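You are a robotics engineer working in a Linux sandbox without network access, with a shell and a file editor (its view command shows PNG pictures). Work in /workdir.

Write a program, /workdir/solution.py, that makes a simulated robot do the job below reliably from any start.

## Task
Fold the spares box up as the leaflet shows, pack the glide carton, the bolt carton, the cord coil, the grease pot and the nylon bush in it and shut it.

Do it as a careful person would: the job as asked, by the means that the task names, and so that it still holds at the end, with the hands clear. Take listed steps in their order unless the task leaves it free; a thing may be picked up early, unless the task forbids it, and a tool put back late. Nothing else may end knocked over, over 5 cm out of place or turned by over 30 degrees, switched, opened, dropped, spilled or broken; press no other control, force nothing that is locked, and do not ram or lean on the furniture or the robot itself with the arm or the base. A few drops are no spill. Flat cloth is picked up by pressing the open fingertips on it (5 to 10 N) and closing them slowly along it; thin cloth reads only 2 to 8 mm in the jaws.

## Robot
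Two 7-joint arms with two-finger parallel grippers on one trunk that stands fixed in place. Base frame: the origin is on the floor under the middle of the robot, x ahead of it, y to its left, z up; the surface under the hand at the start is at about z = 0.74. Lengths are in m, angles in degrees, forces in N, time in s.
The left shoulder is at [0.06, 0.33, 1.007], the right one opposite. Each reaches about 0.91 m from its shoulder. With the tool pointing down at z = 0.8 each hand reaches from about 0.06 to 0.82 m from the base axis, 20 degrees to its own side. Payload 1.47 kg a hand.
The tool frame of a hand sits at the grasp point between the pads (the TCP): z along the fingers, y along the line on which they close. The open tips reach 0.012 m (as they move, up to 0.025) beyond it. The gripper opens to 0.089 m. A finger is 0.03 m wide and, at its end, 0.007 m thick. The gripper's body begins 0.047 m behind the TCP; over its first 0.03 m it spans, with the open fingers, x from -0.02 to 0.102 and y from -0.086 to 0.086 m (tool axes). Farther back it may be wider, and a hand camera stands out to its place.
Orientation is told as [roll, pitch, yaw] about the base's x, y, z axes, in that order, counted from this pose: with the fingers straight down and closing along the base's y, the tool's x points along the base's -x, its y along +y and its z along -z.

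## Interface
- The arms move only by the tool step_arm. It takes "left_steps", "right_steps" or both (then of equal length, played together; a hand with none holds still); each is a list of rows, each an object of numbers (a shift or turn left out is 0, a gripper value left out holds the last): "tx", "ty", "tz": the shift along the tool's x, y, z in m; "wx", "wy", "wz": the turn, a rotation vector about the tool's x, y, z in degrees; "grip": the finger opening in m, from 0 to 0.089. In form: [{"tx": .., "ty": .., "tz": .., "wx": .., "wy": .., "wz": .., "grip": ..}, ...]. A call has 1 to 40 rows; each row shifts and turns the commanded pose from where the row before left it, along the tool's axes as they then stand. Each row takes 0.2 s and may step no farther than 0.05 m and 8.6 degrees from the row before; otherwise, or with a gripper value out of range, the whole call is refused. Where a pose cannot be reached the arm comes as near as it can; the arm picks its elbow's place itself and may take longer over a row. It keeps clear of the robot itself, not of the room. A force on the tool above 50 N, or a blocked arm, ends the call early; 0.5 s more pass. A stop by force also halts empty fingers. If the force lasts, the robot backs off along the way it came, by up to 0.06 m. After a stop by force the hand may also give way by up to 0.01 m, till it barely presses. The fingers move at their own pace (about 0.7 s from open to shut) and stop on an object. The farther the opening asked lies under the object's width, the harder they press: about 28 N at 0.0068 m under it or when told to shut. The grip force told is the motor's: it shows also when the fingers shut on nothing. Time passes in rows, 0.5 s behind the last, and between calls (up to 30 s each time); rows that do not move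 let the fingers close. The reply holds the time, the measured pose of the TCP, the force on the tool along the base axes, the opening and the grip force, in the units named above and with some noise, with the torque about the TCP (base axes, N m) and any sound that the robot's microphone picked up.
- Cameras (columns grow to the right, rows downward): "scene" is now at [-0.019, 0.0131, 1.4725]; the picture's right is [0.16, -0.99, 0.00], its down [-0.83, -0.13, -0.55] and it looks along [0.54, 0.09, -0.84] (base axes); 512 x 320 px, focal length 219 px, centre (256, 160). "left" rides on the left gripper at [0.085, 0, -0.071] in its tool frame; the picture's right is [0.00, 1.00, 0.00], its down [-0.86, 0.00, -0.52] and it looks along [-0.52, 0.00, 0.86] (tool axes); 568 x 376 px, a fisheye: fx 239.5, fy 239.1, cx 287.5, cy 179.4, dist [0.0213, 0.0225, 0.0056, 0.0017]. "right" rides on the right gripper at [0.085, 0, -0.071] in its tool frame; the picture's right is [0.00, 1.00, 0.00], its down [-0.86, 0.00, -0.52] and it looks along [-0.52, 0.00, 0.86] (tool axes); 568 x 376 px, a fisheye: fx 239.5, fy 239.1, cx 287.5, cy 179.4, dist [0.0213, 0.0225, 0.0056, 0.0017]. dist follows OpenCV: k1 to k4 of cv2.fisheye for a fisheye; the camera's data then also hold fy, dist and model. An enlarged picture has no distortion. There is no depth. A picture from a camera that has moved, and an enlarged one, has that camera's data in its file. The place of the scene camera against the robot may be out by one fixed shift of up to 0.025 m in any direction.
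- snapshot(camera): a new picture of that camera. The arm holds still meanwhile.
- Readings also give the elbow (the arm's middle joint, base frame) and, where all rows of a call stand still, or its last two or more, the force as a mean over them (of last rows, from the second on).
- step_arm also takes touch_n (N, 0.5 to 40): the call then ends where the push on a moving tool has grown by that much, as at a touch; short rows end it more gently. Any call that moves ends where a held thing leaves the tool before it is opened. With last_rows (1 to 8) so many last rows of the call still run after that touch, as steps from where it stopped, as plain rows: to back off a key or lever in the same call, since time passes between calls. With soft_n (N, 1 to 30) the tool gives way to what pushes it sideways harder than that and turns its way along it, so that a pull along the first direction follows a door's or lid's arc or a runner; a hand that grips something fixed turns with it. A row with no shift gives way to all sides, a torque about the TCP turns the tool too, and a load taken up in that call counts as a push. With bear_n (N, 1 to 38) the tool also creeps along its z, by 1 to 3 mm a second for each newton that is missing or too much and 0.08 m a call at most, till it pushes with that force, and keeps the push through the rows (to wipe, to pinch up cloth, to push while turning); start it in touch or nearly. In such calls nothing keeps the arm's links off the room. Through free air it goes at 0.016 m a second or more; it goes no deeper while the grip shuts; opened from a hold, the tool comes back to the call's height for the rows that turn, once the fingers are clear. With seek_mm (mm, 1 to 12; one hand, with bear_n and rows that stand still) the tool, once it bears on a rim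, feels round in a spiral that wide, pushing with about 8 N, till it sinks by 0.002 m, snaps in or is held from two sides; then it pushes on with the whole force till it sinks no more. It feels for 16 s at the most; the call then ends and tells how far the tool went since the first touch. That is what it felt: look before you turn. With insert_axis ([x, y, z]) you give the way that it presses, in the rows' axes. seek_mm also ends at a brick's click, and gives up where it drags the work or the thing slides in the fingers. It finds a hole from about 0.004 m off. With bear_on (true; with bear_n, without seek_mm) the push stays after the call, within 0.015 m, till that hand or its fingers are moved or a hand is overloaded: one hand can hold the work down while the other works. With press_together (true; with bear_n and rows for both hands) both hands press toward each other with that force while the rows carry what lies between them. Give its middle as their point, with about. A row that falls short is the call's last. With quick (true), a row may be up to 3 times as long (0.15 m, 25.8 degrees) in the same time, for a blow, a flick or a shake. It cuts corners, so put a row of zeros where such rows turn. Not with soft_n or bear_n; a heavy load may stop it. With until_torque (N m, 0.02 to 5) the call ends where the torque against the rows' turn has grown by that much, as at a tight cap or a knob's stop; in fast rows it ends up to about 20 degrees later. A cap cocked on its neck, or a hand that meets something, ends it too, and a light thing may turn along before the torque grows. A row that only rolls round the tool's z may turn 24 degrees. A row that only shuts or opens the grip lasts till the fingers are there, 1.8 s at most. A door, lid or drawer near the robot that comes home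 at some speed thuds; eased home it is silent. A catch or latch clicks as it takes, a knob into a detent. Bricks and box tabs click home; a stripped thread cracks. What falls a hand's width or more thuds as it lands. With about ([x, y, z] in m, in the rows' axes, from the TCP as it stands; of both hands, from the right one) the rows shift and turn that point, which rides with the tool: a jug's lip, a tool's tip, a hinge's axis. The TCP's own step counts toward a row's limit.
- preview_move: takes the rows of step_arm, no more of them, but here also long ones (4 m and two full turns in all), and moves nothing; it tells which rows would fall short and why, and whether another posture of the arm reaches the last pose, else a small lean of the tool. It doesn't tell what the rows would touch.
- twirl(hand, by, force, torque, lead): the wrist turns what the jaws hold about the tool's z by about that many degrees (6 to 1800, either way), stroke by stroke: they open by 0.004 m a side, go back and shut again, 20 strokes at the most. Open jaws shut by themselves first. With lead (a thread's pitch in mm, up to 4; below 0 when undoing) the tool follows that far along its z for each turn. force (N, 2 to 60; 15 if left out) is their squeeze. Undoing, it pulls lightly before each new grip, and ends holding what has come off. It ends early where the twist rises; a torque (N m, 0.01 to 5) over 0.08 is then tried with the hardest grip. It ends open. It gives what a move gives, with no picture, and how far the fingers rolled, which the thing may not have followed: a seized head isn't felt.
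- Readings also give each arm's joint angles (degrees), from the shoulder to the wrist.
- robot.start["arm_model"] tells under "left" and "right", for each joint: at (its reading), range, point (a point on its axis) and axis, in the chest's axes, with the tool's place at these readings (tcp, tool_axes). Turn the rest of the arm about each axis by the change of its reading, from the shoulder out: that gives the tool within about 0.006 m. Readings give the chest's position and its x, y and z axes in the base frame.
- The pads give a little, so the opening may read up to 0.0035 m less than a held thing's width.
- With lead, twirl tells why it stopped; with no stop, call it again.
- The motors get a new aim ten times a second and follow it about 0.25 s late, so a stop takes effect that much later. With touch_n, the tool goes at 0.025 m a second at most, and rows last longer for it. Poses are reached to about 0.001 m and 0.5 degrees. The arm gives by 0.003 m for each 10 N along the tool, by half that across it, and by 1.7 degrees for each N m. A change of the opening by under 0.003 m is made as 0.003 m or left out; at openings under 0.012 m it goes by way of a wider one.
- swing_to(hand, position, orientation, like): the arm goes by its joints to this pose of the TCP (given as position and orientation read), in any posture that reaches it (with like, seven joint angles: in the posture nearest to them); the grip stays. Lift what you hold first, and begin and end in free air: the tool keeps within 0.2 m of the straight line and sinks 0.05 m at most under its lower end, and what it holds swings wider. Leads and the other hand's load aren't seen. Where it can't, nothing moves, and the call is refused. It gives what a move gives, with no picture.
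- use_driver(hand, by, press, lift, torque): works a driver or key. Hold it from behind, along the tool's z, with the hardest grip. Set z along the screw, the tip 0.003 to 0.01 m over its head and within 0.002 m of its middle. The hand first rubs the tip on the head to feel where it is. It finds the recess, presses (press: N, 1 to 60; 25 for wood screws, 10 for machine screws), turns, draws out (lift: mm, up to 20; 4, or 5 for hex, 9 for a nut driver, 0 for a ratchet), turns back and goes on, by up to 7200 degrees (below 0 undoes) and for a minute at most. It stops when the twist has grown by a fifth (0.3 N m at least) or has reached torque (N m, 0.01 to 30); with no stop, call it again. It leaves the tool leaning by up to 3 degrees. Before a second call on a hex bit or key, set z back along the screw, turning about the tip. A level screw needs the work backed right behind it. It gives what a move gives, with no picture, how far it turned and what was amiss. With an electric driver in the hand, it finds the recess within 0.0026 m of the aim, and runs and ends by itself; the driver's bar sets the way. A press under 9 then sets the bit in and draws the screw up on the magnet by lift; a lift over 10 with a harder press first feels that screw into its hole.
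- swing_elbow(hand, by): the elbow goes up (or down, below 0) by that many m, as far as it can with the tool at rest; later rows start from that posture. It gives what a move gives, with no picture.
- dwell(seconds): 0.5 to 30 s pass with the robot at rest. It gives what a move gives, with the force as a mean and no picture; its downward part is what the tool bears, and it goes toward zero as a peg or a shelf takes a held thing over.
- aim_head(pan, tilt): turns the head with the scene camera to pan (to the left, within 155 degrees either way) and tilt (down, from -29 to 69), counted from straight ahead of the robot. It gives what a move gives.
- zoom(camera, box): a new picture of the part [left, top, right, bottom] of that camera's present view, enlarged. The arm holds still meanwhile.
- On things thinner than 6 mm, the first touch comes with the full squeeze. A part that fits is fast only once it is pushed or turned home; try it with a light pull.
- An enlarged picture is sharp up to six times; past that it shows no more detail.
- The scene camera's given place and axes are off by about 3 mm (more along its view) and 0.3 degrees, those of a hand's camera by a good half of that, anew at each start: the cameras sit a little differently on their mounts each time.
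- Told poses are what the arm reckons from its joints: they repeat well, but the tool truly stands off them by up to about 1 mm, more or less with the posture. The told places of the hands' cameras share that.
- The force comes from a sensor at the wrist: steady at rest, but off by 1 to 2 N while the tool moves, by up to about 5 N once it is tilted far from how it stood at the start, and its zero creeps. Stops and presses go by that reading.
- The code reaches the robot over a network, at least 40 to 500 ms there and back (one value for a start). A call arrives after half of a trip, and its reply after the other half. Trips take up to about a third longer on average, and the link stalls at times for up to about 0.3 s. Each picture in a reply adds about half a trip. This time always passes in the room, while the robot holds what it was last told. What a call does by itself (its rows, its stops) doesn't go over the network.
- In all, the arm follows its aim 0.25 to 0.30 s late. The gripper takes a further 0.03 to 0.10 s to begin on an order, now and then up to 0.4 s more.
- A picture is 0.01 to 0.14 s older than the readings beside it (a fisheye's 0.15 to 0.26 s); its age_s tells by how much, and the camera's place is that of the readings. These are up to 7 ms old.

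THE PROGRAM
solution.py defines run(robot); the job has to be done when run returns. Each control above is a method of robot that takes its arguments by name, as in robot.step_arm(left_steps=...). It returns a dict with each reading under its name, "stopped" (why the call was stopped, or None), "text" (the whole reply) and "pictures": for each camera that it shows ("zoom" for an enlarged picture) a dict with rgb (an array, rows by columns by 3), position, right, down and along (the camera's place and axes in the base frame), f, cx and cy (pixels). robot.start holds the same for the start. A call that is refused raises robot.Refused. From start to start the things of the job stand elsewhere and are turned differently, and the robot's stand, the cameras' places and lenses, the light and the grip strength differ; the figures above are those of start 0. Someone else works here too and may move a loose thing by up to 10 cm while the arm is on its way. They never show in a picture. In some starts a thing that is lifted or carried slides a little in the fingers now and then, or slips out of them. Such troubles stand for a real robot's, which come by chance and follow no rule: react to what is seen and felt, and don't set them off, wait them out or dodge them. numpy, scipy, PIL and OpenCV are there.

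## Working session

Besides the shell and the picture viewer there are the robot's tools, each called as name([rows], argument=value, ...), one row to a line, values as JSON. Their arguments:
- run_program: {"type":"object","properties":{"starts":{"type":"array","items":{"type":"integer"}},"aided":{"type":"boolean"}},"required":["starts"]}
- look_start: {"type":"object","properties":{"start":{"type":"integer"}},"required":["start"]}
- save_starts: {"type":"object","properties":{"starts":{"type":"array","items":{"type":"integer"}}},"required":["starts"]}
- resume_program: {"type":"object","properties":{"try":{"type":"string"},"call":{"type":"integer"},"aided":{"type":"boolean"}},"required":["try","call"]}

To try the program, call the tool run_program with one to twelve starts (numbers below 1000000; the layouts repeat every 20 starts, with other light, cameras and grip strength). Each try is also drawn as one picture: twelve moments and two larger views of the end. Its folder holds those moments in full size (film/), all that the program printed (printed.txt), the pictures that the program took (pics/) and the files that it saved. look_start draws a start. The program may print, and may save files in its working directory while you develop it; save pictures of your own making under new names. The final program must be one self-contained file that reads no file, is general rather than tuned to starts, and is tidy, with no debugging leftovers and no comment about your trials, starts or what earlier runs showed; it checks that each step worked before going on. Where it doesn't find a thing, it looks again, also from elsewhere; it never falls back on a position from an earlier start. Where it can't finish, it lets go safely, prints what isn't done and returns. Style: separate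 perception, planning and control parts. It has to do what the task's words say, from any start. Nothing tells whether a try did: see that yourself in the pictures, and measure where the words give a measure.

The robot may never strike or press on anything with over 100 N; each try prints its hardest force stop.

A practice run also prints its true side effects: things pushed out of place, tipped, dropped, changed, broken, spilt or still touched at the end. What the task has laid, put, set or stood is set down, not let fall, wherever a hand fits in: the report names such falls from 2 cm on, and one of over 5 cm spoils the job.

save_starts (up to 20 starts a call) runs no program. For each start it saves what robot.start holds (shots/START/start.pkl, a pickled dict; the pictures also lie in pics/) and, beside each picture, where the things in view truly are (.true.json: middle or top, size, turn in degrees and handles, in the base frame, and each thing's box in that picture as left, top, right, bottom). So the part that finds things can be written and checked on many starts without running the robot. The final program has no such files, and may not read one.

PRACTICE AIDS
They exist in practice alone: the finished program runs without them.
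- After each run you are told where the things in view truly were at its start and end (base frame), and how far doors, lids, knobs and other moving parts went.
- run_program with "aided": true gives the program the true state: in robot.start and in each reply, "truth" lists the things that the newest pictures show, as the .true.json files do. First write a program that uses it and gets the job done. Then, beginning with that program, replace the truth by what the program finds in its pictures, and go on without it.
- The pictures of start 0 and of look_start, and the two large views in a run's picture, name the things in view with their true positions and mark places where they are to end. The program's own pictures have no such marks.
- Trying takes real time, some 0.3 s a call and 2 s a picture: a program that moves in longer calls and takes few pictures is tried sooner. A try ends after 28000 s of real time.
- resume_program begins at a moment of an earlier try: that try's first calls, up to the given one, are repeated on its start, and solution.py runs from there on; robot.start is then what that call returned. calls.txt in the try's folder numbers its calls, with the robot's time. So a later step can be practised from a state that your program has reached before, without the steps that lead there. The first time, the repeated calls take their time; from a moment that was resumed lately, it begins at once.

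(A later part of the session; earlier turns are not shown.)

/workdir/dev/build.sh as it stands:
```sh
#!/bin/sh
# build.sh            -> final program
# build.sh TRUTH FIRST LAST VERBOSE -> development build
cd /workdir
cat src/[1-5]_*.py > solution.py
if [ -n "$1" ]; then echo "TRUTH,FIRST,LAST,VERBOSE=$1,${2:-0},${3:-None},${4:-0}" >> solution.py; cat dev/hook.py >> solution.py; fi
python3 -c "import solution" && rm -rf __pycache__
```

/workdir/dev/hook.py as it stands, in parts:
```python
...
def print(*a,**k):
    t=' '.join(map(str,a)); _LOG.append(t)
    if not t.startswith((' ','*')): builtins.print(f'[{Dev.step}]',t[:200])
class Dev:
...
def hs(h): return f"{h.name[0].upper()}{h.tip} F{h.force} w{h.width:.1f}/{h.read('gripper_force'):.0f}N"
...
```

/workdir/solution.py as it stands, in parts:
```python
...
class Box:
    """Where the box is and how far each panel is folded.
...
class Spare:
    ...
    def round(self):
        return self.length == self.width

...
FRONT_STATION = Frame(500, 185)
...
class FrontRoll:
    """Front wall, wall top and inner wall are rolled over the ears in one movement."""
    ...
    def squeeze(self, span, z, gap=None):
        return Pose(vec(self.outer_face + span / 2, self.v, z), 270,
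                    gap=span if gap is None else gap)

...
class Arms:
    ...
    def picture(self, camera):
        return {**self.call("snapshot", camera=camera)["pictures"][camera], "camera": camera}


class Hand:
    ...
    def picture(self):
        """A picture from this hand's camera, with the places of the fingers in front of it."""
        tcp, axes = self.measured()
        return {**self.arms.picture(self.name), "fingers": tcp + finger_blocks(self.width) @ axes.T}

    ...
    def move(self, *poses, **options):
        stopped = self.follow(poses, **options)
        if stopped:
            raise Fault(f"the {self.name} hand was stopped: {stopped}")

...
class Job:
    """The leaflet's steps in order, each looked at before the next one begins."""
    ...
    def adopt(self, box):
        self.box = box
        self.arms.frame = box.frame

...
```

View /workdir/dev/m.png

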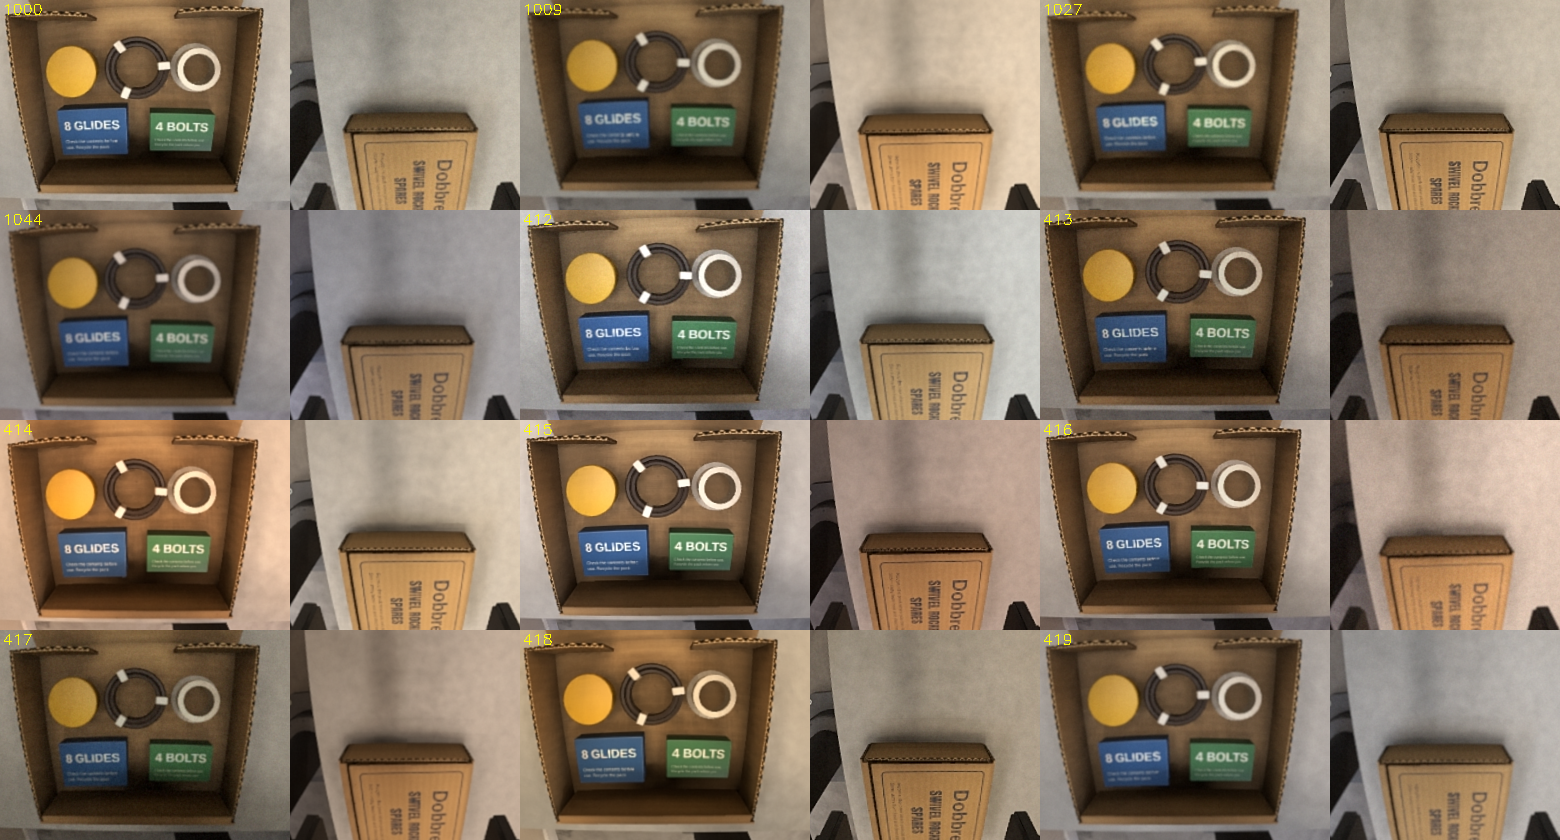

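```bash
cd /workdir && for s in 412 413 414 415 416 417 418 419 1000 1009 1027 1044; do echo "$s: $(grep dwell runs/067_start$s/calls.txt | awk '{printf "%s ",$1}')"; done
sh dev/build.sh 0 0 None 2 && cat >> solution.py <<'E'

def run(robot):
    job=Dev.job=Job(robot); job.adopt(Box(FRONT_STATION)); L=job.left; roll=FrontRoll()
    L.gap=0; job.right.gap=0
    def show(w):
        job.arms.picture('right'); T=Dev.last
        print(w,hs(L),hs(job.right),[round(T['spares box '+n]['now'],1) for n in('front wall','wall top','inner wall') if 'spares box '+n in T])
    show('start'); job.arms.picture('left')
    print(np.array(Dev.last['spares box']['centre'])*1000,Dev.last['spares box']['yaw'])
    for k in range(2):
        L.move(roll.squeeze(12,15,gap=0),step=1,settle=3); show('up')
        L.move(roll.squeeze(12,9,gap=0),step=1,settle=3); show('down')
    L.move(roll.squeeze(12,19,gap=0),step=1,settle=3); show('high')
    L.move(roll.squeeze(12,9,gap=0),step=1,settle=3); show('down')
E
```

```text
412: 43 79 98 104 126 132 190 227 259 291 
413: 45 80 99 105 127 133 187 225 258 287 
414: 44 80 99 105 128 136 195 233 264 296 
415: 46 81 99 105 127 133 189 227 261 293 
416: 46 84 103 109 131 137 191 229 263 293 
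417: 48 84 103 109 132 138 193 231 265 295 
418: 47 81 100 106 127 133 188 225 257 278 310 
419: 45 83 103 109 132 138 194 232 265 294 
1000: 43 80 100 106 128 134 231 268 301 330 
1009: 44 79 98 104 126 132 188 228 264 296 
1027: 48 82 101 107 130 136 191 229 262 293 
1044: 45 81 100 106 129 135 189 226 260 290 
```

resume_program(try="067_start1000", call=160, aided=true)

```text
start 1000: the program ran to its end; ended at 476 s after 14 calls; force stops 0; side effects: spares box right side is still touched; spares box left front ear is still touched; picture: runs/068_start1000/film.png
truly, at the start (base frame, m): spares box middle [0.467, 0.154, 0.741], turned -64.0 degrees; glide carton middle [0.457, -0.06, 0.759], turned -84.0 degrees; spares box inside top [0.468, 0.154, 0.743], turned -64.0 degrees; bolt carton middle [0.467, -0.152, 0.759], turned -84.0 degrees; cord coil middle [0.546, -0.095, 0.758], turned -84.0 degrees; grease pot middle [0.373, -0.069, 0.759], turned -84.0 degrees; nylon bush middle [0.382, -0.158, 0.759], turned -84.0 degrees; spares box front wall middle [0.379, 0.11, 0.741], turned to -0.0 degrees (shut 90.0, open 0.0); spares box wall top middle [0.354, 0.098, 0.741], turned to -0.0 degrees (shut 90.0, open 0.0); spares box left side middle [0.417, 0.253, 0.741], turned to 0.0 degrees (shut 90.0, open 0.0); spares box right side middle [0.516, 0.054, 0.741], turned to 0.0 degrees (shut 90.0, open 0.0); spares box inner wall middle [0.33, 0.086, 0.741], turned to -0.0 degrees (shut 90.0, open 0.0); spares box back wall middle [0.555, 0.197, 0.741], turned to -0.0 degrees (shut 90.0, open 0.0); spares box left front ear middle [0.328, 0.208, 0.741], turned to -0.0 degrees (shut 90.0, open 0.0); spares box right front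 ear middle [0.426, 0.01, 0.741], turned to -0.0 degrees (shut 90.0, open 0.0); spares box left back ear middle [0.505, 0.296, 0.741], turned to 0.0 degrees (shut 90.0, open 0.0)
truly, at the end (base frame, m): spares box middle [0.502, 0.186, 0.741], turned -90.0 degrees; glide carton middle [0.457, -0.06, 0.759], turned -84.0 degrees; spares box inside top [0.503, 0.186, 0.743], turned -90.0 degrees; bolt carton middle [0.467, -0.152, 0.759], turned -84.0 degrees; cord coil middle [0.546, -0.095, 0.758], turned -84.0 degrees; grease pot middle [0.373, -0.069, 0.759], turned -84.0 degrees; nylon bush middle [0.382, -0.158, 0.759], turned -84.0 degrees; spares box right back ear middle [0.57, 0.127, 0.766], turned to 97.0 degrees (shut 90.0, open 0.0); spares box right side middle [0.502, 0.1, 0.766], turned to 89.5 degrees (shut 90.0, open 0.0); spares box left front ear middle [0.43, 0.249, 0.771], turned to 89.4 degrees (shut 90.0, open 0.0); spares box front wall middle [0.404, 0.186, 0.742], turned to 0.3 degrees (shut 90.0, open 0.0); spares box wall top middle [0.376, 0.186, 0.742], turned to 1.0 degrees (shut 90.0, open 0.0); spares box right front ear middle [0.433, 0.128, 0.766], turned to 92.8 degrees (shut 90.0, open 0.0); spares box inner wall middle [0.349, 0.185, 0.743], turned to 1.0 degrees (shut 90.0, open 0.0); spares box left side middle [0.501, 0.278, 0.765], turned to 77.8 degrees (shut 90.0, open 0.0); spares box back wall middle [0.6, 0.187, 0.741], turned to 0.0 degrees (shut 90.0, open 0.0)
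truly, parts that move: spares box front wall turns from 90 (shut) to 0 (open) degrees: -0 at the start, -0 to 0.5 on the way, 0.3 at the end; spares box wall top turns from 90 (shut) to 0 (open) degrees: -0 at the start, -0 to 1.1 on the way, 1 at the end; spares box left side turns from 90 (shut) to 0 (open) degrees: 0 at the start, 0 to 130.8 on the way, 77.8 at the end; spares box right side turns from 90 (shut) to 0 (open) degrees: 0 at the start, 0 to 129.9 on the way, 89.5 at the end; spares box inner wall turns from 90 (shut) to 0 (open) degrees: -0 at the start, -0 to 1.1 on the way, 1 at the end; spares box back wall turns from 90 (shut) to 0 (open) degrees: -0 at the start, -0.2 to 1.9 on the way, 0 at the end; spares box left front ear turns from 90 (shut) to 0 (open) degrees: -0 at the start, -0 to 159.4 on the way, 89.4 at the end; spares box right front ear turns from 90 (shut) to 0 (open) degrees: -0 at the start, -0 to 158.1 on the way, 92.8 at the end
[] start L[-68.5  19.8  10.3] F[-0.2  0.   0.3] w2.8/23N R[ 43.3 -85.5  14.1] F[0.2 0.5 4.5] w2.8/23N [0.4, 1.0, 1.1]
[] [502. 186. 742.] -90.0
[] up L[-69.5  19.   14.5] F[-0.2 -0.1  0. ] w2.8/22N R[ 43.3 -85.6  14.1] F[0.2 0.2 4.7] w2.8/23N [0.3, 1.0, 1.1]
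[] down L[-68.9  19.6  10.2] F[ 0.  -0.2  3.4] w2.8/22N R[ 43.3 -85.5  14.1] F[0.3 0.3 4.7] w2.8/22N [0.3, 1.0, 1.1]
[] up L[-69.6  19.3  14.6] F[-0.2  0.2 -0.1] w2.8/23N R[ 43.3 -85.6  14.1] F[0.3 0.3 4.7] w2.8/23N [0.3, 1.0, 1.1]
[] down L[-69.7  19.3  10.2] F[0.3 0.2 3.1] w2.8/22N R[ 43.3 -85.5  14.1] F[0.5 0.3 4.5] w2.8/23N [0.3, 1.0, 1.1]
[] high L[-69.8  19.3  18.4] F[ 0.5 -0.1  0.1] w2.8/23N R[ 43.3 -85.5  14.1] F[0.3 0.2 4.7] w2.8/22N [0.3, 1.0, 1.1]
[] down L[-69.8  19.5  10. ] F[ 0.3 -0.1  2.9] w2.8/23N R[ 43.3 -85.5  14.1] F[0.6 0.4 4.4] w2.8/23N [0.3, 1.0, 1.0]
```

```bash
cd /workdir && sh dev/build.sh && cmp solution.py dev/solution_067.py && echo SAME && wc -l solution.py && ls && ls runs 2>/dev/null | tail -5; grep -n "def " src/5_job.py
```

```text
SAME
1801 solution.py
dev
pics
runs
shots
solution.py
src
start0
067_start416
067_start417
067_start418
067_start419
068_start1000
12:    def __init__(self, robot):
20:    def steps(self):
37:    def do(self):
52:    def adopt(self, box):
56:    def expect(self, angles):
59:    def search(self, view):
66:    def find_blank(self):
77:    def calibrate(self, hand, play):
85:    def survey(self, loose=(), before=None):
100:    def confirm(self, hand):
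106:    def ensure(self, done, attempt, station, loose=()):
122:    def let_go(self):
135:    def bring(self, station):
157:    def hold_and_hover(self, holder, hold, newton, hover):
167:    def fold(self, fold, station):
171:    def raise_panel(self, fold):
183:    def lift_edge(self, hand, fold):
199:    def fold_ears(self, side):
202:        def unfolded():
208:    def sweep_ears(self, ears):
222:    def roll_front(self):
226:    def roll_and_lock(self):
250:    def raise_front(self, roll):
264:    def fold_front_down(self, roll):
273:    def lock_tabs(self, roll):
292:    def fold_back_wall(self):
296:    def raise_back_wall(self):
314:    def set_reared(self, reared):
317:    def tip_over(self):
329:    def pack(self):
347:    def spares_in(self, picture, centre, reach):
351:    def next_spare(self):
361:    def find(self, spare):
370:    def aim_at(self, spare, seen):
377:    def take(self, spare, seen):
390:    def set_down(self, spare, pose):
406:    def pack_spare(self, spare, seen):
415:    def move_clear(self, spare, seen):
426:    def shut(self):
430:    def tuck_lid(self):
455:def run(robot):
```

```bash
cd /workdir && cat src/5_job.py
```

```text
# ======================================================================================
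# The job
# ======================================================================================

TRIES = 4
HEAD_VIEWS = ((12, 57), (35, 50), (-15, 45))


class Job:
    """The leaflet's steps in order, each looked at before the next one begins."""

    def __init__(self, robot):
        self.arms = Arms(robot)
        self.left, self.right = self.arms[LEFT], self.arms[RIGHT]
        self.eye = Eye()
        self.box = Box(WORKPLACE)
        self.front_locked = False
        self.just_doubted = False

    def steps(self):
        """What is to be done, as (words, function, arguments)."""
        steps = [("find the blank", self.find_blank, ())]
        steps += [(f"fold up the {side_panel(side)}", self.fold, (side_fold(side), SIDES_STATION))
                  for side in (LEFT, RIGHT)]
        steps += [(f"fold in the {SIDE_NAMES[side]} ears", self.fold_ears, (side,))
                  for side in (RIGHT, LEFT)]
        steps += [("roll and lock the front wall", self.roll_front, ()),
                  ("fold up the back wall", self.fold_back_wall, ()),
                  ("lay the lid on the table", self.set_reared, (True,))]
        steps += [(f"fold the {fold.panel}", self.fold, (fold, LID_STATION))
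                  for fold in (flap_fold(), wing_fold(LEFT), wing_fold(RIGHT))]
        steps += [("set the tray down again", self.set_reared, (False,)),
                  ("pack the spares", self.pack, ()),
                  ("shut the lid", self.shut, ())]
        return steps

    def do(self):
        steps = self.steps()
        for index, (_, step, arguments) in enumerate(steps):
            try:
                step(*arguments)
            except Exception as fault:
                print(f"Stopped: {fault}.")
                print("Not done: " + "; ".join(words for words, _, _ in steps[index:]) + ".")
                break
        else:
            print("The box is folded, packed and shut.")
        self.let_go()

    # ---- looking ---------------------------------------------------------------------

    def adopt(self, box):
        self.box = box
        self.arms.frame = box.frame

    def expect(self, angles):
        self.box = self.box.folded(angles)

    def search(self, view):
        """Look for the box with the head turned to (pan, tilt), the hands out of the way."""
        self.left.park()
        self.right.park()
        self.arms.call("aim_head", pan=view[0], tilt=view[1])
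        self.adopt(self.eye.search(self.arms.picture("scene"), self.box))

    def find_blank(self):
        """Find the blank, and learn from it how the hands' cameras are mounted."""
        for view in HEAD_VIEWS:
            self.search(view)
            if self.calibrate(self.left, play=15):
                self.survey()
                self.left.park()
                self.calibrate(self.right, play=1)
                return self.right.park()
        raise Fault("the blank is not to be seen")

    def calibrate(self, hand, play):
        pictures = []
        for pose in calibration_poses(hand.side):
            with suppress(Fault):
                hand.fly(pose)
            pictures.append(hand.picture())
        return self.eye.calibrate(pictures, self.box, play)

    def survey(self, loose=(), before=None):
        """Look at the whole box. It may be as expected, or still as it was before."""
        self.right.park()
        for view in (None, *HEAD_VIEWS):
            if view:
                self.search(view)
            guesses = [self.box]
            if before and (before.angles, before.reared) != (self.box.angles, self.box.reared):
                guesses.append(replace(before, frame=self.box.frame))
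            self.left.fly(survey_pose(self.box, loose))
            box = self.eye.box(self.left.picture(), guesses, loose)
            if box:
                return self.adopt(box)
        raise Fault("the box is not to be seen")

    def confirm(self, hand):
        """A last look from where the hand is. After an alarm the fresh survey is trusted."""
        self.just_doubted = not self.just_doubted and self.eye.moved(hand.picture(), self.box)
        if self.just_doubted:
            raise Fault("the box seems to have been moved")

    def ensure(self, done, attempt, station, loose=()):
        """Bring the box to the station and try until the step is seen to be done."""
        for _ in range(TRIES):
            if done():
                return
            before = self.box
            try:
                self.bring(station)
                attempt()
            except Fault as fault:
                print(f"Trying again: {fault}.")
                self.let_go()
            self.survey(loose, before)
        if not done():
            raise Fault(f"still not done after {TRIES} tries")

    def let_go(self):
        """Open what is gripped and take both hands up and away, as far as they will go."""
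        for hand in (self.right, self.left):
            try:
                hand.sync()
                if hand.gripping:
                    hand.grip(min(hand.width + 16, 89))
                hand.park()
            except Fault as fault:
                print(f"While letting go: {fault}.")

    # ---- moving the box --------------------------------------------------------------

    def bring(self, station):
        """A standing wall is a handle; a flat blank is only dragged into reach."""
        flat = self.box.angles["left side"] < 60
        tolerance = (120, 180) if flat else (15, 5)
        for _ in range(TRIES):
            if station is None or self.box.reared or self.box.frame.near(station, *tolerance):
                return
            if flat:
                self.left.hold(Pose(vec(30, 0), 270, gap=50), 14)
                self.left.slide(replace(station, heading=self.box.frame.heading))
                self.left.lift_off()
            else:
                self.left.pinch(wall_grip(LEFT, 0, 180, z=24))
                self.left.slide(station)
                self.left.unpinch()
            self.adopt(replace(self.box, frame=self.arms.frame))
            self.survey()
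        if not self.box.frame.near(station, *tolerance):
            raise Fault("the box does not follow the hand")

    # ---- folding ---------------------------------------------------------------------

    def hold_and_hover(self, holder, hold, newton, hover):
        """One hand holds the card down, the other hovers. The left one goes first."""
        worker = self.arms[-holder.side]
        if worker is self.left:
            worker.fly(hover)
        holder.hold(hold, newton)
        if worker is self.right:
            worker.fly(hover)
        self.confirm(worker)

    def fold(self, fold, station):
        self.ensure(lambda: self.box.angles[fold.panel] >= fold.least,
                    lambda: self.raise_panel(fold), station, [fold.panel])

    def raise_panel(self, fold):
        worker, holder = self.arms[fold.side], self.arms[-fold.side]
        angle = self.box.angles[fold.panel]
        self.hold_and_hover(holder, fold.holder, 26, fold.astride(angle).at_height(100))
        if angle < 8:
            self.lift_edge(worker, fold)
        worker.move(fold.astride(angle), step=10, touch_n=GUARD)
        worker.move(*fold.bend(angle), step=4, settle=2)
        self.arms.wait(fold.hold)
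        worker.move(*fold.unbend())
        holder.lift_off()

    def lift_edge(self, hand, fold):
        """No finger fits under a flat panel: friction on its cut edge lifts it."""
        hand.move(fold.pad(fold.length + 7, 7), settle=3)
        hand.tare()
        hand.move(fold.pad(fold.length + 7, 2), settle=3)
        if not hand.push(-Z, 2, stiffness=3, stride=1, tries=9):
            raise Fault("the fingertip does not find the table")
        hand.shift(-12 * fold.out - fold.dip * Z, step=2, settle=2)
        hand.push(-fold.out, 11, stiffness=1.8, stride=5, tries=5)
        hand.move(*fold.edge_arc(hand.pose), settle=2)
        slipped = hand.force @ fold.out < 3
        hand.shift(26 * fold.out, step=5, settle=1)
        hand.sync()
        if slipped:
            raise Fault(f"the edge of the {fold.panel} slipped off the finger")

    def fold_ears(self, side):
        ears = [EarFold(side, end) for end in (FRONT, BACK)]

        def unfolded():
            return [ear for ear in ears if self.box.angles[ear.panel] < ear.least]

        self.ensure(lambda: not unfolded(), lambda: self.sweep_ears(unfolded()),
                    SIDES_STATION, [ear.panel for ear in ears])

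    def sweep_ears(self, ears):
        worker, holder = self.arms[ears[0].side], self.arms[-ears[0].side]
        self.hold_and_hover(holder, floor_holder(holder.side), 20,
                            ears[0].approach()[0].at_height(100))
        for ear in ears:
            worker.travel(worker.pose.shifted(V * ear.side * 20),
                          ear.approach()[0].at_height(100))
            worker.move(*ear.approach(), step=15)
            worker.move(*ear.sweep(), step=6)
            worker.move(*ear.pinch(), step=3, settle=3)
            self.arms.wait(ear.hold)
            worker.move(*ear.leave(), step=10)
        holder.lift_off()

    def roll_front(self):
        self.ensure(lambda: self.front_locked and self.box.angles["front wall"] > 75,
                    self.roll_and_lock, SIDES_STATION, ["front wall"])

    def roll_and_lock(self):
        """The right hand holds the box by its side wall while the left one works."""
        roll, left, right = FrontRoll(), self.left, self.right
        standing = self.box.angles["front wall"] > 75
        left.park()
        right.pinch(wall_grip(RIGHT, 42, -180))
        right.slide(FRONT_STATION)
        self.adopt(replace(self.box, frame=FRONT_STATION))
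        grip = right.pose
        if standing:
            left.fly(roll.squeeze(30, 100, gap=50))
            left.move(roll.squeeze(30, 17, gap=50), step=5, touch_n=GUARD)
        else:
            self.raise_front(roll)
            self.fold_front_down(roll)
        self.lock_tabs(roll)
        self.front_locked = standing or self.arms.clicks >= 2
        self.expect(dict.fromkeys(LOCKED_PANELS, 90.0))
        left.park()
        right.move(grip)
        right.slide(LID_STATION)
        right.unpinch()
        self.adopt(replace(self.box, frame=LID_STATION))

    def raise_front(self, roll):
        """The box is tipped so that the fingers get under the flat front."""
        left, right, grip = self.left, self.right, self.right.pose
        curled = self.box.angles["wall top"] > 25
        path = roll.raise_curl() if curled else roll.raise_wall()
        left.fly(path[0].shifted(-14 * U).at_height(100))
        self.confirm(left)
        if not curled:
            right.move(grip.pitched(5.5, 74), twist=1, settle=2)
        left.move(path[0].shifted(-14 * U), step=20)
        left.move(path[0], step=3, settle=2)
        right.move(grip.shifted(-2.5 * Z), twist=1, settle=2)
        left.move(*path, step=6)

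    def fold_front_down(self, roll):
        left = self.left
        self.expect(CURLED_FRONT)
        left.move(*roll.fold_over(), step=4, settle=2)
        left.move(*roll.straddle(), settle=2)
        left.move(*roll.fold_down(), step=4, settle=2)
        if left.width > left.gap + 6:
            raise Fault("the front wall has slipped from the fingers")

    def lock_tabs(self, roll):
        """Squeeze the double wall shut, then press its top until the tabs click home."""
        left = self.left
        left.move(*roll.push_tabs(), step=3, settle=2)
        left.move(roll.squeeze(14, 9, gap=0), settle=3)
        for _ in range(TRIES):
            for z in (15, 9):
                left.move(roll.squeeze(12, z, gap=0), step=1, settle=3)
            if 6 < left.width < 12:
                break
        else:
            raise Fault("the double wall is not shut between the fingers")
        left.move(roll.squeeze(14, 12, gap=36), settle=3)
        left.move(left.pose.at_height(85))
        left.travel(roll.on_wall_top().at_height(85))
        left.move(roll.on_wall_top(), settle=2)
        left.push(-Z, 26, stiffness=3, stride=4, tries=6)
        left.shift(40 * Z, step=10)

    def fold_back_wall(self):
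        self.ensure(lambda: self.box.angles["back wall"] >= 28, self.raise_back_wall,
                    LID_STATION, ["back wall"])

    def raise_back_wall(self):
        """The right hand tips the box so that the left one gets under the lid."""
        left, right = self.left, self.right
        beside = wing_hook(16).shifted(30 * V)
        left.fly(beside.shifted(60 * Z))
        right.pinch(wall_grip(RIGHT, 0, 0))
        self.confirm(right)
        grip = right.pose
        left.move(beside)
        right.move(grip.pitched(-9, -74), twist=1, settle=2)
        left.move(wing_hook(16), step=6, settle=2)
        right.move(grip.shifted(-1.5 * Z), twist=1, settle=2)
        left.move(*[wing_hook(a) for a in [*range(16, 97, 4), 98]], step=10, settle=2)
        self.arms.wait(10)
        left.move(*[wing_hook(a) for a in range(90, 29, -6)], step=10, settle=2)
        left.shift(50 * V)
        right.unpinch()

    def set_reared(self, reared):
        self.ensure(lambda: self.box.reared == reared, self.tip_over, None, ["back wall"])

    def tip_over(self):
        """Rock the box about the back wall's hinge, onto its lid or back onto its floor."""
        start = self.box.angles["back wall"] + 16
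        pose = on_reared_tray if self.box.reared else inside_lid
        self.left.fly(pose(start).shifted(40 * Z), height=200)
        self.confirm(self.left)
        self.left.move(*[pose(a) for a in [*np.arange(start, 2, -3), 1]], step=7, settle=2)
        self.left.shift(100 * Z)
        self.box = replace(self.box, reared=not self.box.reared)

    # ---- packing ---------------------------------------------------------------------

    def pack(self):
        for _ in range(len(SPARES) + 3 * TRIES):
            self.bring(LID_STATION)
            self.left.park()
            spare, seen = self.next_spare()
            if not spare:
                return
            try:
                if hemmed_in(spare, seen, self.box.frame) and not spare.round:
                    self.move_clear(spare, seen)
                else:
                    self.pack_spare(spare, seen)
            except Fault as fault:
                print(f"Trying again: {fault}.")
                self.let_go()
                self.survey()
        raise Fault(f"the {spare.name} could not be packed")

    def spares_in(self, picture, centre, reach):
        seen = {spare: self.eye.spare(spare, picture, centre, reach, self.box) for spare in SPARES}
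        return {spare: sighting for spare, sighting in seen.items() if sighting}

    def next_spare(self):
        """The first spare that is not stowed, if any, and what is seen around it."""
        self.right.fly(Pose(vec(-45, -10, 130), -180, gap=80), height=130)
        inside = self.spares_in(self.right.picture(), self.box.frame, 80)
        for spare in SPARES:
            seen = inside if spare in inside else {**self.find(spare), **inside}
            if not stowed(spare, seen, self.box):
                return spare, seen
        return None, inside

    def find(self, spare):
        """Where the spare is, and those around it."""
        for place in LOOKOUTS:
            self.right.fly(lookout_pose(place, self.box.frame))
            seen = self.spares_in(self.right.picture(), place, 220)
            if spare in seen:
                return seen
        raise Fault(f"the {spare.name} is not to be seen")

    def aim_at(self, spare, seen):
        """Look at the spare again, and give the pose for gripping it."""
        seen[spare] = self.eye.spare_again(spare, self.right.picture(), seen[spare])
        if not seen[spare]:
            raise Fault(f"the {spare.name} is not where it was")
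        return pick_pose(spare, seen, self.box.frame)

    def take(self, spare, seen):
        """Come down on the spare, looking again on the way, and grip it."""
        right = self.right
        right.travel(pick_pose(spare, seen, self.box.frame).shifted(60 * Z))
        right.move(self.aim_at(spare, seen).shifted(LAST_LOOK * Z), step=5, settle=2, touch_n=GUARD)
        pick = self.aim_at(spare, seen)
        right.move(pick.shifted(LAST_LOOK * Z))
        right.move(pick, step=3, touch_n=3)
        right.grip(spare.length - 7)
        if not right.gripping or abs(right.width - spare.length) > 4:
            raise Fault(f"the fingers have missed the {spare.name}")
        return pick

    def set_down(self, spare, pose):
        """Carry the spare to that pose and let go once it is felt to stand, even on another."""
        right = self.right
        pose = pose.opened(right.gap)
        right.travel(*carry_path(right.pose, pose))
        if not right.gripping:
            raise Fault(f"the {spare.name} has slipped out")
        self.confirm(right)
        right.move(pose.shifted(30 * Z), step=10, touch_n=4)
        right.follow([pose.shifted(6 * Z)], step=3, touch_n=3) or right.follow(
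            [pose.shifted(-4 * Z)], step=1.5, touch_n=2)
        if right.tip[2] > pose.tip[2] + SPARE_HEIGHT + 2:
            raise Fault(f"something is in the way of the {spare.name}")
        right.grip(spare.length + 6)
        right.move(right.pose.at_height(OVER_WALL), step=10)

    def pack_spare(self, spare, seen):
        pick = self.take(spare, seen)
        try:
            self.set_down(spare, slot_pose(spare))
        except Fault:
            if self.right.gripping:
                self.set_down(spare, pick)
            raise

    def move_clear(self, spare, seen):
        """Grip a carton by its long sides and set it down a little way off."""
        shift = way_clear(spare, seen, self.box.frame)
        crosswise = replace(spare, length=spare.width, width=spare.length)
        frame = seen[spare].frame
        sighting = replace(seen[spare], frame=replace(frame, heading=frame.heading + 90))
        pick = self.take(crosswise, {**seen, crosswise: sighting})
        self.set_down(crosswise, pick.shifted(shift))

    # ---- shutting --------------------------------------------------------------------

    def shut(self):
        self.ensure(lambda: self.box.angles["lid"] > 82 and self.box.angles["back wall"] > 82,
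                    self.tuck_lid, LID_STATION, ["back wall", "lid"])

    def tuck_lid(self):
        """The right hand holds the box against the lid's spring, then guides the flap in."""
        left, right = self.left, self.right
        start = self.box.angles["back wall"] - 4
        behind = behind_lid(start).shifted(19 * U)
        left.fly(behind.at_height(220), height=220)
        right.hold(corner_holder(), 20)
        self.confirm(right)
        left.move(behind, *[behind_lid(a) for a in np.arange(start, 91, 3)], step=15)
        left.move(*[on_lid(a) for a in range(90, 44, -5)], step=10)
        left.move(*[on_lid(a) for a in range(43, 24, -2)], step=5, settle=2)
        right.shift(vec(-3, -3, 10), step=3, settle=1)
        right.sync()
        right.travel(right.pose.shifted(vec(-50, 0, 4)), before_flap(-120, 64))
        right.move(before_flap(-90, 66), step=10)
        right.move(*[before_flap(u, z) for u, z in ((-82, 60), (-74, 55), (-66, 53.5), (-60, 54))],
                   step=3, settle=2)
        left.move(*[on_lid(a) for a in (20, 15, 11)], step=2, settle=2)
        right.shift(vec(-25, 0, 2), step=5)
        left.move(on_lid(6), on_lid(2), step=2, settle=2)
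        left.shift(30 * Z, step=3)
        right.shift(vec(-10, -60, 60))
        self.expect(dict.fromkeys(PANELS.keys() - {"floor"}, 90.0))


def run(robot):
    Job(robot).do()
```

```bash
cd /workdir && ls runs/067_start1000 runs/067_start1000/pics | head -80; sed -n 138,175p runs/067_start1000/calls.txt | cut -c1-260
```

```text
runs/067_start1000:
calls.txt
film
film.png
pics
printed.txt
solution.py

runs/067_start1000/pics:
000_left.json
000_left.png
000_right.json
000_right.png
000_scene.json
000_scene.png
006_scene.json
006_scene.png
008_left.json
008_left.png
011_left.json
011_left.png
013_left.json
013_left.png
017_left.json
017_left.png
021_right.json
021_right.png
023_right.json
023_right.png
042_left.json
042_left.png
064_left.json
064_left.png
075_left.json
075_left.png
088_right.json
088_right.png
110_left.json
110_left.png
122_right.json
122_right.png
141_left.json
141_left.png
154_left.json
154_left.png
173_left.json
173_left.png
182_left.json
182_left.png
210_left.json
210_left.png
219_left.json
219_left.png
227_left.json
227_left.png
261_left.json
261_left.png
267_right.json
267_right.png
280_left.json
280_left.png
282_left.json
282_left.png
286_left.json
286_left.png
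300_left.json
300_left.png
318_left.json
318_left.png
332_left.json
332_left.png
353_left.json
353_left.png
366_right.json
366_right.png
384_left.json
384_left.png
386_left.json
386_left.png
391_left.json
138 391.2 s step_arm
139 391.4 s snapshot
140 396.5 s step_arm
141 398.5 s swing_to
142 401.0 s step_arm
143 405.3 s step_arm
144 406.7 s step_arm
145 408.8 s step_arm
146 412.7 s step_arm
147 413.1 s snapshot
148 416.1 s step_arm
149 418.3 s step_arm
150 420.4 s step_arm
151 422.6 s step_arm
152 431.3 s step_arm
153 432.2 s step_arm
154 434.4 s step_arm
155 440.7 s step_arm
156 445.0 s step_arm
157 450.4 s step_arm
158 452.1 s step_arm
159 454.8 s step_arm
160 457.3 s step_arm
161 459.9 s step_arm
162 462.4 s step_arm
163 465.0 s step_arm
164 467.5 s step_arm
165 470.2 s step_arm
166 472.6 s step_arm
167 474.4 s step_arm
168 477.3 s step_arm
169 478.9 s step_arm
170 483.4 s step_arm
171 486.9 s step_arm
172 488.7 s swing_to
173 488.8 s snapshot
174 494.9 s step_arm
175 498.8 s step_arm
```

```bash
cd /workdir && cat src/3_planning.py | sed -n 1,330p
```

```text
# ======================================================================================
# Planning: poses and paths of the fingertips in the box's frame
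# ======================================================================================

# Where the box is slid for each part of the work, so that both arms reach it.
SIDES_STATION = Frame(460, 180)
FRONT_STATION = Frame(500, 185)
LID_STATION = Frame(420, 185)

TOOL_DOWN = np.diag([-1.0, 1.0, -1.0])
# The corners of two shut fingers, in the tool's axes from their tip.
SHUT_CORNERS = np.array(
    [(x, y, 0) for x in (-FINGER_HALF_WIDTH, FINGER_HALF_WIDTH)
     for y in (-FINGER_PLATE, FINGER_PLATE)]
    + [(x, y, -8) for x in (-8, 8) for y in (-FINGER_BACK, FINGER_BACK)])


@dataclass(frozen=True)
class Pose:
    """The point between the fingertips, the hand's yaw and lean, and its opening.

    At yaw 0 the fingers close along v. The hand's top leans toward +u and +v.
    """

    tip: np.ndarray
    yaw: float
    lean_u: float = 0.0
    lean_v: float = 0.0
    gap: float = 0.0

    @property
    def axes(self):
        return turn(U, -self.lean_v) @ turn(V, self.lean_u) @ turn(Z, self.yaw) @ TOOL_DOWN

    @property
    def tcp(self):
        return self.tip - self.axes[:, 2] * finger_reach(self.gap)

    def shifted(self, shift):
        return replace(self, tip=self.tip + shift)

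    def at_height(self, z):
        return replace(self, tip=vec(*self.tip[:2], z))

    def opened(self, gap):
        return replace(self, gap=gap)

    def by_pad(self, side, inset=0.0):
        """Moved so that the pad of the finger on that side ends where the tip was."""
        closing = self.axes[:, 1]
        return self.shifted(-closing * np.sign(closing @ side) * (self.gap / 2 + inset))

    def touching(self, normal):
        """Moved so that shut fingers just touch the plane through the tip."""
        return self.shifted(-normal * (SHUT_CORNERS @ self.axes.T @ normal).min())

    def pitched(self, degrees, about_u):
        """Carried along with a box whose front rises by that angle about a line along v."""
        pivot = vec(about_u, 0)
        return replace(self, tip=pivot + turn(V, degrees) @ (self.tip - pivot),
                       lean_u=self.lean_u + degrees)


def between(start, end, step, twist):
    """Poses that lead from start to end in steps of that length and angle at the most."""
    angles = np.array([[p.yaw, p.lean_u, p.lean_v] for p in (start, end)])
    count = int(np.ceil(max(1, np.linalg.norm(end.tcp - start.tcp) / step,
                            np.linalg.norm(angles[1] - angles[0]) / twist)))
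    poses = []
    for share in np.arange(1, count + 1) / count:
        pose = Pose(np.zeros(3), *(angles[0] + share * (angles[1] - angles[0])), end.gap)
        poses.append(pose.shifted(start.tcp + share * (end.tcp - start.tcp) - pose.tcp))
    return poses


def park_pose(side):
    return Pose(vec(0, side * 250, 210), side * 180, gap=40)


def survey_pose(box, loose):
    """From here the left hand's camera sees the whole box, and no loose wing edge-on."""
    if box.angles["lid"] > 45:
        return Pose(vec(0, 120, 200), 270, gap=80)
    side = RIGHT if wing_panel(LEFT) in loose else LEFT
    return Pose(vec(150 if box.reared else 60, side * 10, 250), 180 + side * 90, gap=80)


def calibration_poses(side):
    """Views of the flat blank from several sides."""
    if side == LEFT:
        return [Pose(vec(40, 0, 250), yaw, gap=80) for yaw in (90, 180, 270)]
    return [Pose(vec(20, -140, 170), yaw, gap=80) for yaw in (-180, -250)]


def floor_holder(side):
    return Pose(vec(0, side * 16), side * 180, lean_v=side * 22)


def wall_grip(side, u, yaw, z=13):
    """Fingers astride a side wall."""
    return Pose(vec(u, side * 89, z), yaw, gap=40)


@dataclass(frozen=True)
class Fold:
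    """A panel that one hand raises off the table while the other holds the card down.

    Card springs back, so it is bent on to `over` and kept there for `hold` seconds;
    it must then rest at `least` or more. The arm rides up as it presses on the panel's
    edge, which `dip` makes up for.
    """

    panel: str
    side: int
    yaw: float
    hinge: np.ndarray
    length: float
    over: float
    hold: float
    least: float
    holder: Pose
    dip: float = 0.5

    @property
    def out(self):
        return PANELS[self.panel].out

    def pad(self, reach, z, gap=40, lean=6):
        """The outer finger's pad ends that far out from the hinge and at that height."""
        tip = self.hinge + self.out * reach + Z * z
        return Pose(tip, self.yaw, *(lean * self.out[:2]), gap).by_pad(self.out)

    def behind(self, angle):
        """The outer finger's pad on the back of the panel at that angle."""
        radius = self.length - 8
        return self.pad(radius * cos(angle) + CARD / 2 * sin(angle),
                        radius * sin(angle) + CARD / 2 * (1 - cos(angle)),
                        gap=np.interp(angle, [20, 70], [44, 22]),
                        lean=np.interp(angle, [90, 134, 150], [4, 15, 20]))

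    def edge_arc(self, start):
        """The pad, pressed on the cut edge, takes it up far enough to leave a set."""
        return [start.shifted(self.length * (Z * sin(a) - self.out * (1 - cos(a))))
                for a in range(2, 41, 2)]

    def astride(self, angle):
        """Open fingers round the edge of the panel at that angle."""
        return self.pad(self.length * cos(angle) + 8, max(3, 30 * sin(angle - 20)), 44)

    def bend(self, start):
        under = [self.pad(self.length - 3, 3, 44)] if start < 20 else []
        angles = [*np.arange(max(start, 15), self.over, 5), self.over]
        return under + [self.behind(a) for a in angles]

    def unbend(self):
        angles = np.arange(self.over - 10, self.over / 2 - 5, -10)
        return ([self.behind(a) for a in angles]
                + [self.pad(self.length, z, 36) for z in (45, 100)])


def side_fold(side):
    return Fold(side_panel(side), side, side * 180, vec(0, side * 86.5), 47.5,
                over=134, hold=30, least=68, holder=floor_holder(-side))


def wing_fold(side):
    """A wing has to lean inward, or it lands on the side wall."""
    holder = Pose(vec(195, -side * 30), -side * 270, lean_v=-side * 15)
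    return Fold(wing_panel(side), side, side * 180, vec(200, side * 82), 40.5,
                over=161, hold=10, least=92, holder=holder)


def flap_fold():
    """The flap is left well short of square: its spring is what keeps the lid shut."""
    return Fold("lid flap", LEFT, 270, vec(260, 22), 40, over=105, hold=5, least=45,
                holder=Pose(vec(180, -45), -180, lean_v=-22), dip=2.5)


@dataclass(frozen=True)
class EarFold:
    """The inner finger sweeps an ear in and pinches it against its side wall."""

    side: int
    end: int
    radius = 33
    hold = 5
    least = 80

    @property
    def panel(self):
        return ear_panel(self.side, self.end)

    def pad(self, along, inward, gap, z=22):
        tip = vec(self.end * (71 + along + FINGER_HALF_WIDTH), self.side * (86.5 - inward), z)
        return Pose(tip, self.side * 180, gap=gap).by_pad(-self.side * V)

    def approach(self):
        return [self.pad(self.radius - 3, inward, 60) for inward in (-36, -12)]

    def sweep(self):
        return [self.pad(self.radius * cos(a), self.radius * sin(a) - 8 * max(cos(a), 0), 60)
                for a in range(0, 121, 10)]

    def pinch(self):
        over = 160 if self.end == FRONT else 164
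        poses = []
        for angle in np.linspace(125, over, 6):
            inward = self.radius * sin(angle) + 1.5
            gap = max(12.5, inward + CARD / 2 + 0.4 * (over - angle))
            poses.append(self.pad(self.radius * cos(angle), inward, gap))
        return poses

    def leave(self):
        return [self.pad(self.radius * cos(angle), self.radius + 2, self.radius + 5, z)
                for angle, z in ((150, 22), (120, 22), (120, 100))]


class FrontRoll:
    """Front wall, wall top and inner wall are rolled over the ears in one movement."""

    v = 20
    outer_face = -75.4
    chain = 99.5

    def shut(self, u, z, lean):
        return Pose(vec(u, self.v, z), 270, -lean)

    def under_end(self, angle):
        """Shut fingers under the end of the three panels, raised as one to that angle."""
        lean = np.interp(angle, [30, 80], [12, 20])
        back = np.interp(angle, [12, 30, 60, 90], [12, 10.7, 10.7, 15])
        u = -74 - self.chain * cos(angle) + 18 * sin(lean) - back * cos(lean)
        z = CARD / 2 + self.chain * sin(angle) - 18 * cos(lean) - back * sin(lean)
        return self.shut(u, max(4, z), lean)

    def inner_wall(self, angle, radius):
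        """A point of the inner wall's back, and its normal, that far over from upright."""
        hinge = vec(np.interp(angle, [0, 90], [-74, -67]), self.v, 49.4)
        normal = vec(-cos(angle), 0, sin(angle))
        return hinge + radius * vec(sin(angle), 0, cos(angle)) + CARD / 2 * normal, normal

    def on_inner_wall(self, angle, lean=20, sag=0):
        """Shut fingers on the inner wall, with the front wall `sag` short of upright."""
        point, normal = self.inner_wall(angle, np.interp(angle, [0, 50, 85], [34, 33, 28]))
        hinge, swing = vec(-74, 0), turn(V, -sag)
        return Pose(hinge + swing @ (point - hinge), 270, -lean).touching(swing @ normal)

    def inner_finger(self, point, lean, gap):
        return Pose(point, 270, -lean, gap=gap).by_pad(U, FINGER_PLATE / 2)

    def astride(self, angle, slack=1):
        """The inner finger on the inner wall, the outer one on the front wall."""
        lean = np.interp(angle, [110, 165], [20, 0])
        point = self.inner_wall(angle, np.interp(angle, [95, 180], [36, 31]))[0]
        point = point + FINGER_PLATE / 2 * vec(cos(lean), 0, sin(lean))
        gap = (point[0] - self.outer_face) / cos(lean) - FINGER_PLATE / 2 + slack
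        return self.inner_finger(point, lean, max(gap, 9))

    def squeeze(self, span, z, gap=None):
        return Pose(vec(self.outer_face + span / 2, self.v, z), 270,
                    gap=span if gap is None else gap)

    def raise_wall(self):
        return ([self.under_end(a) for a in range(12, 91, 3)]
                + [self.on_inner_wall(a) for a in range(10, 71, 5)])

    def raise_curl(self):
        """The way for panels that have been rolled once and have sprung back."""
        return [self.on_inner_wall(70, sag=sag) for sag in range(96, -1, -6)]

    def fold_over(self):
        return [self.on_inner_wall(80)] + [self.on_inner_wall(85, lean) for lean in (8, -6)]

    def straddle(self):
        """The hand opens round the front wall. Only the inner finger touches the card."""
        point = self.on_inner_wall(85, -6).tip + vec(FINGER_PLATE / 2 + 3, 0, -0.3)
        return ([self.inner_finger(point, -6, gap) for gap in range(12, 69, 4)]
                + [self.inner_finger(point, lean, 68) for lean in range(-6, 21, 4)]
                + [self.astride(97, slack) for slack in (12, 8, 4, 1)])

    def fold_down(self):
        return [self.astride(a) for a in range(100, 161, 4)]

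    def push_tabs(self):
        """The tabs scrape along the floor, so they are pushed from low down."""
        spans = [34] + [span for span in (28, 24, 21, 18, 15) for _ in range(3)]
        return [self.squeeze(30, 17)] + [self.squeeze(span, 9) for span in spans]

    def on_wall_top(self):
        return Pose(vec(-67, self.v, 58), 180)


def wing_hook(angle):
    """Shut fingers from the left under the lid, raised with the back wall to that angle."""
    lean = np.interp(angle, [10, 50], [35, 50])
    depth = np.interp(angle, [10, 50, 90], [14, 22, 27])
    edge = vec(74 + 126 * cos(angle) + CARD / 2 * sin(angle), 122.5,
               126 * sin(angle) + CARD / 2 * (1 - cos(angle)))
    tip = (edge + depth * vec(0, -sin(lean), -cos(lean))
           - FINGER_HALF_WIDTH * vec(0, -cos(lean), sin(lean))
           + U * np.interp(angle, [0, 60, 90], [FINGER_PLATE, 7, FINGER_BACK]))
    return Pose(tip, 270, lean_v=lean)


def inside_lid(angle):
    """Shut fingers on the inside of the open lid at that angle from the table."""
    normal = vec(-sin(angle), 0, cos(angle))
    point = vec(74 + 100 * cos(angle), 0, 100 * sin(angle)) + CARD * normal
    return Pose(point, 270).touching(normal)


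def on_reared_tray(angle):
    """Shut fingers on the wall top of a tray that stands at that angle."""
    return Pose(vec(74 - 144 * cos(angle), 0, 144 * sin(angle))
                + 50.8 * vec(sin(angle), 0, cos(angle)), 180)


def behind_lid(angle):
    """Shut fingers behind the flap's hinge, with lid and back wall at that angle."""
    return Pose(vec(91 + 186 * cos(angle), 0, 186 * sin(angle) - 20.6), 180, lean_v=25)


def on_lid(ajar):
    """Shut fingers on the outside of a lid that is that far from shut."""
    radius = np.interp(ajar, [25, 45, 90], [55, 95, 115])
    normal = vec(sin(ajar), 0, cos(ajar))
    point = vec(74 - radius * cos(ajar), 0, 49.4 + radius * sin(ajar)) + 0.4 * normal
    return Pose(point, 180, lean_v=25).touching(normal)
```

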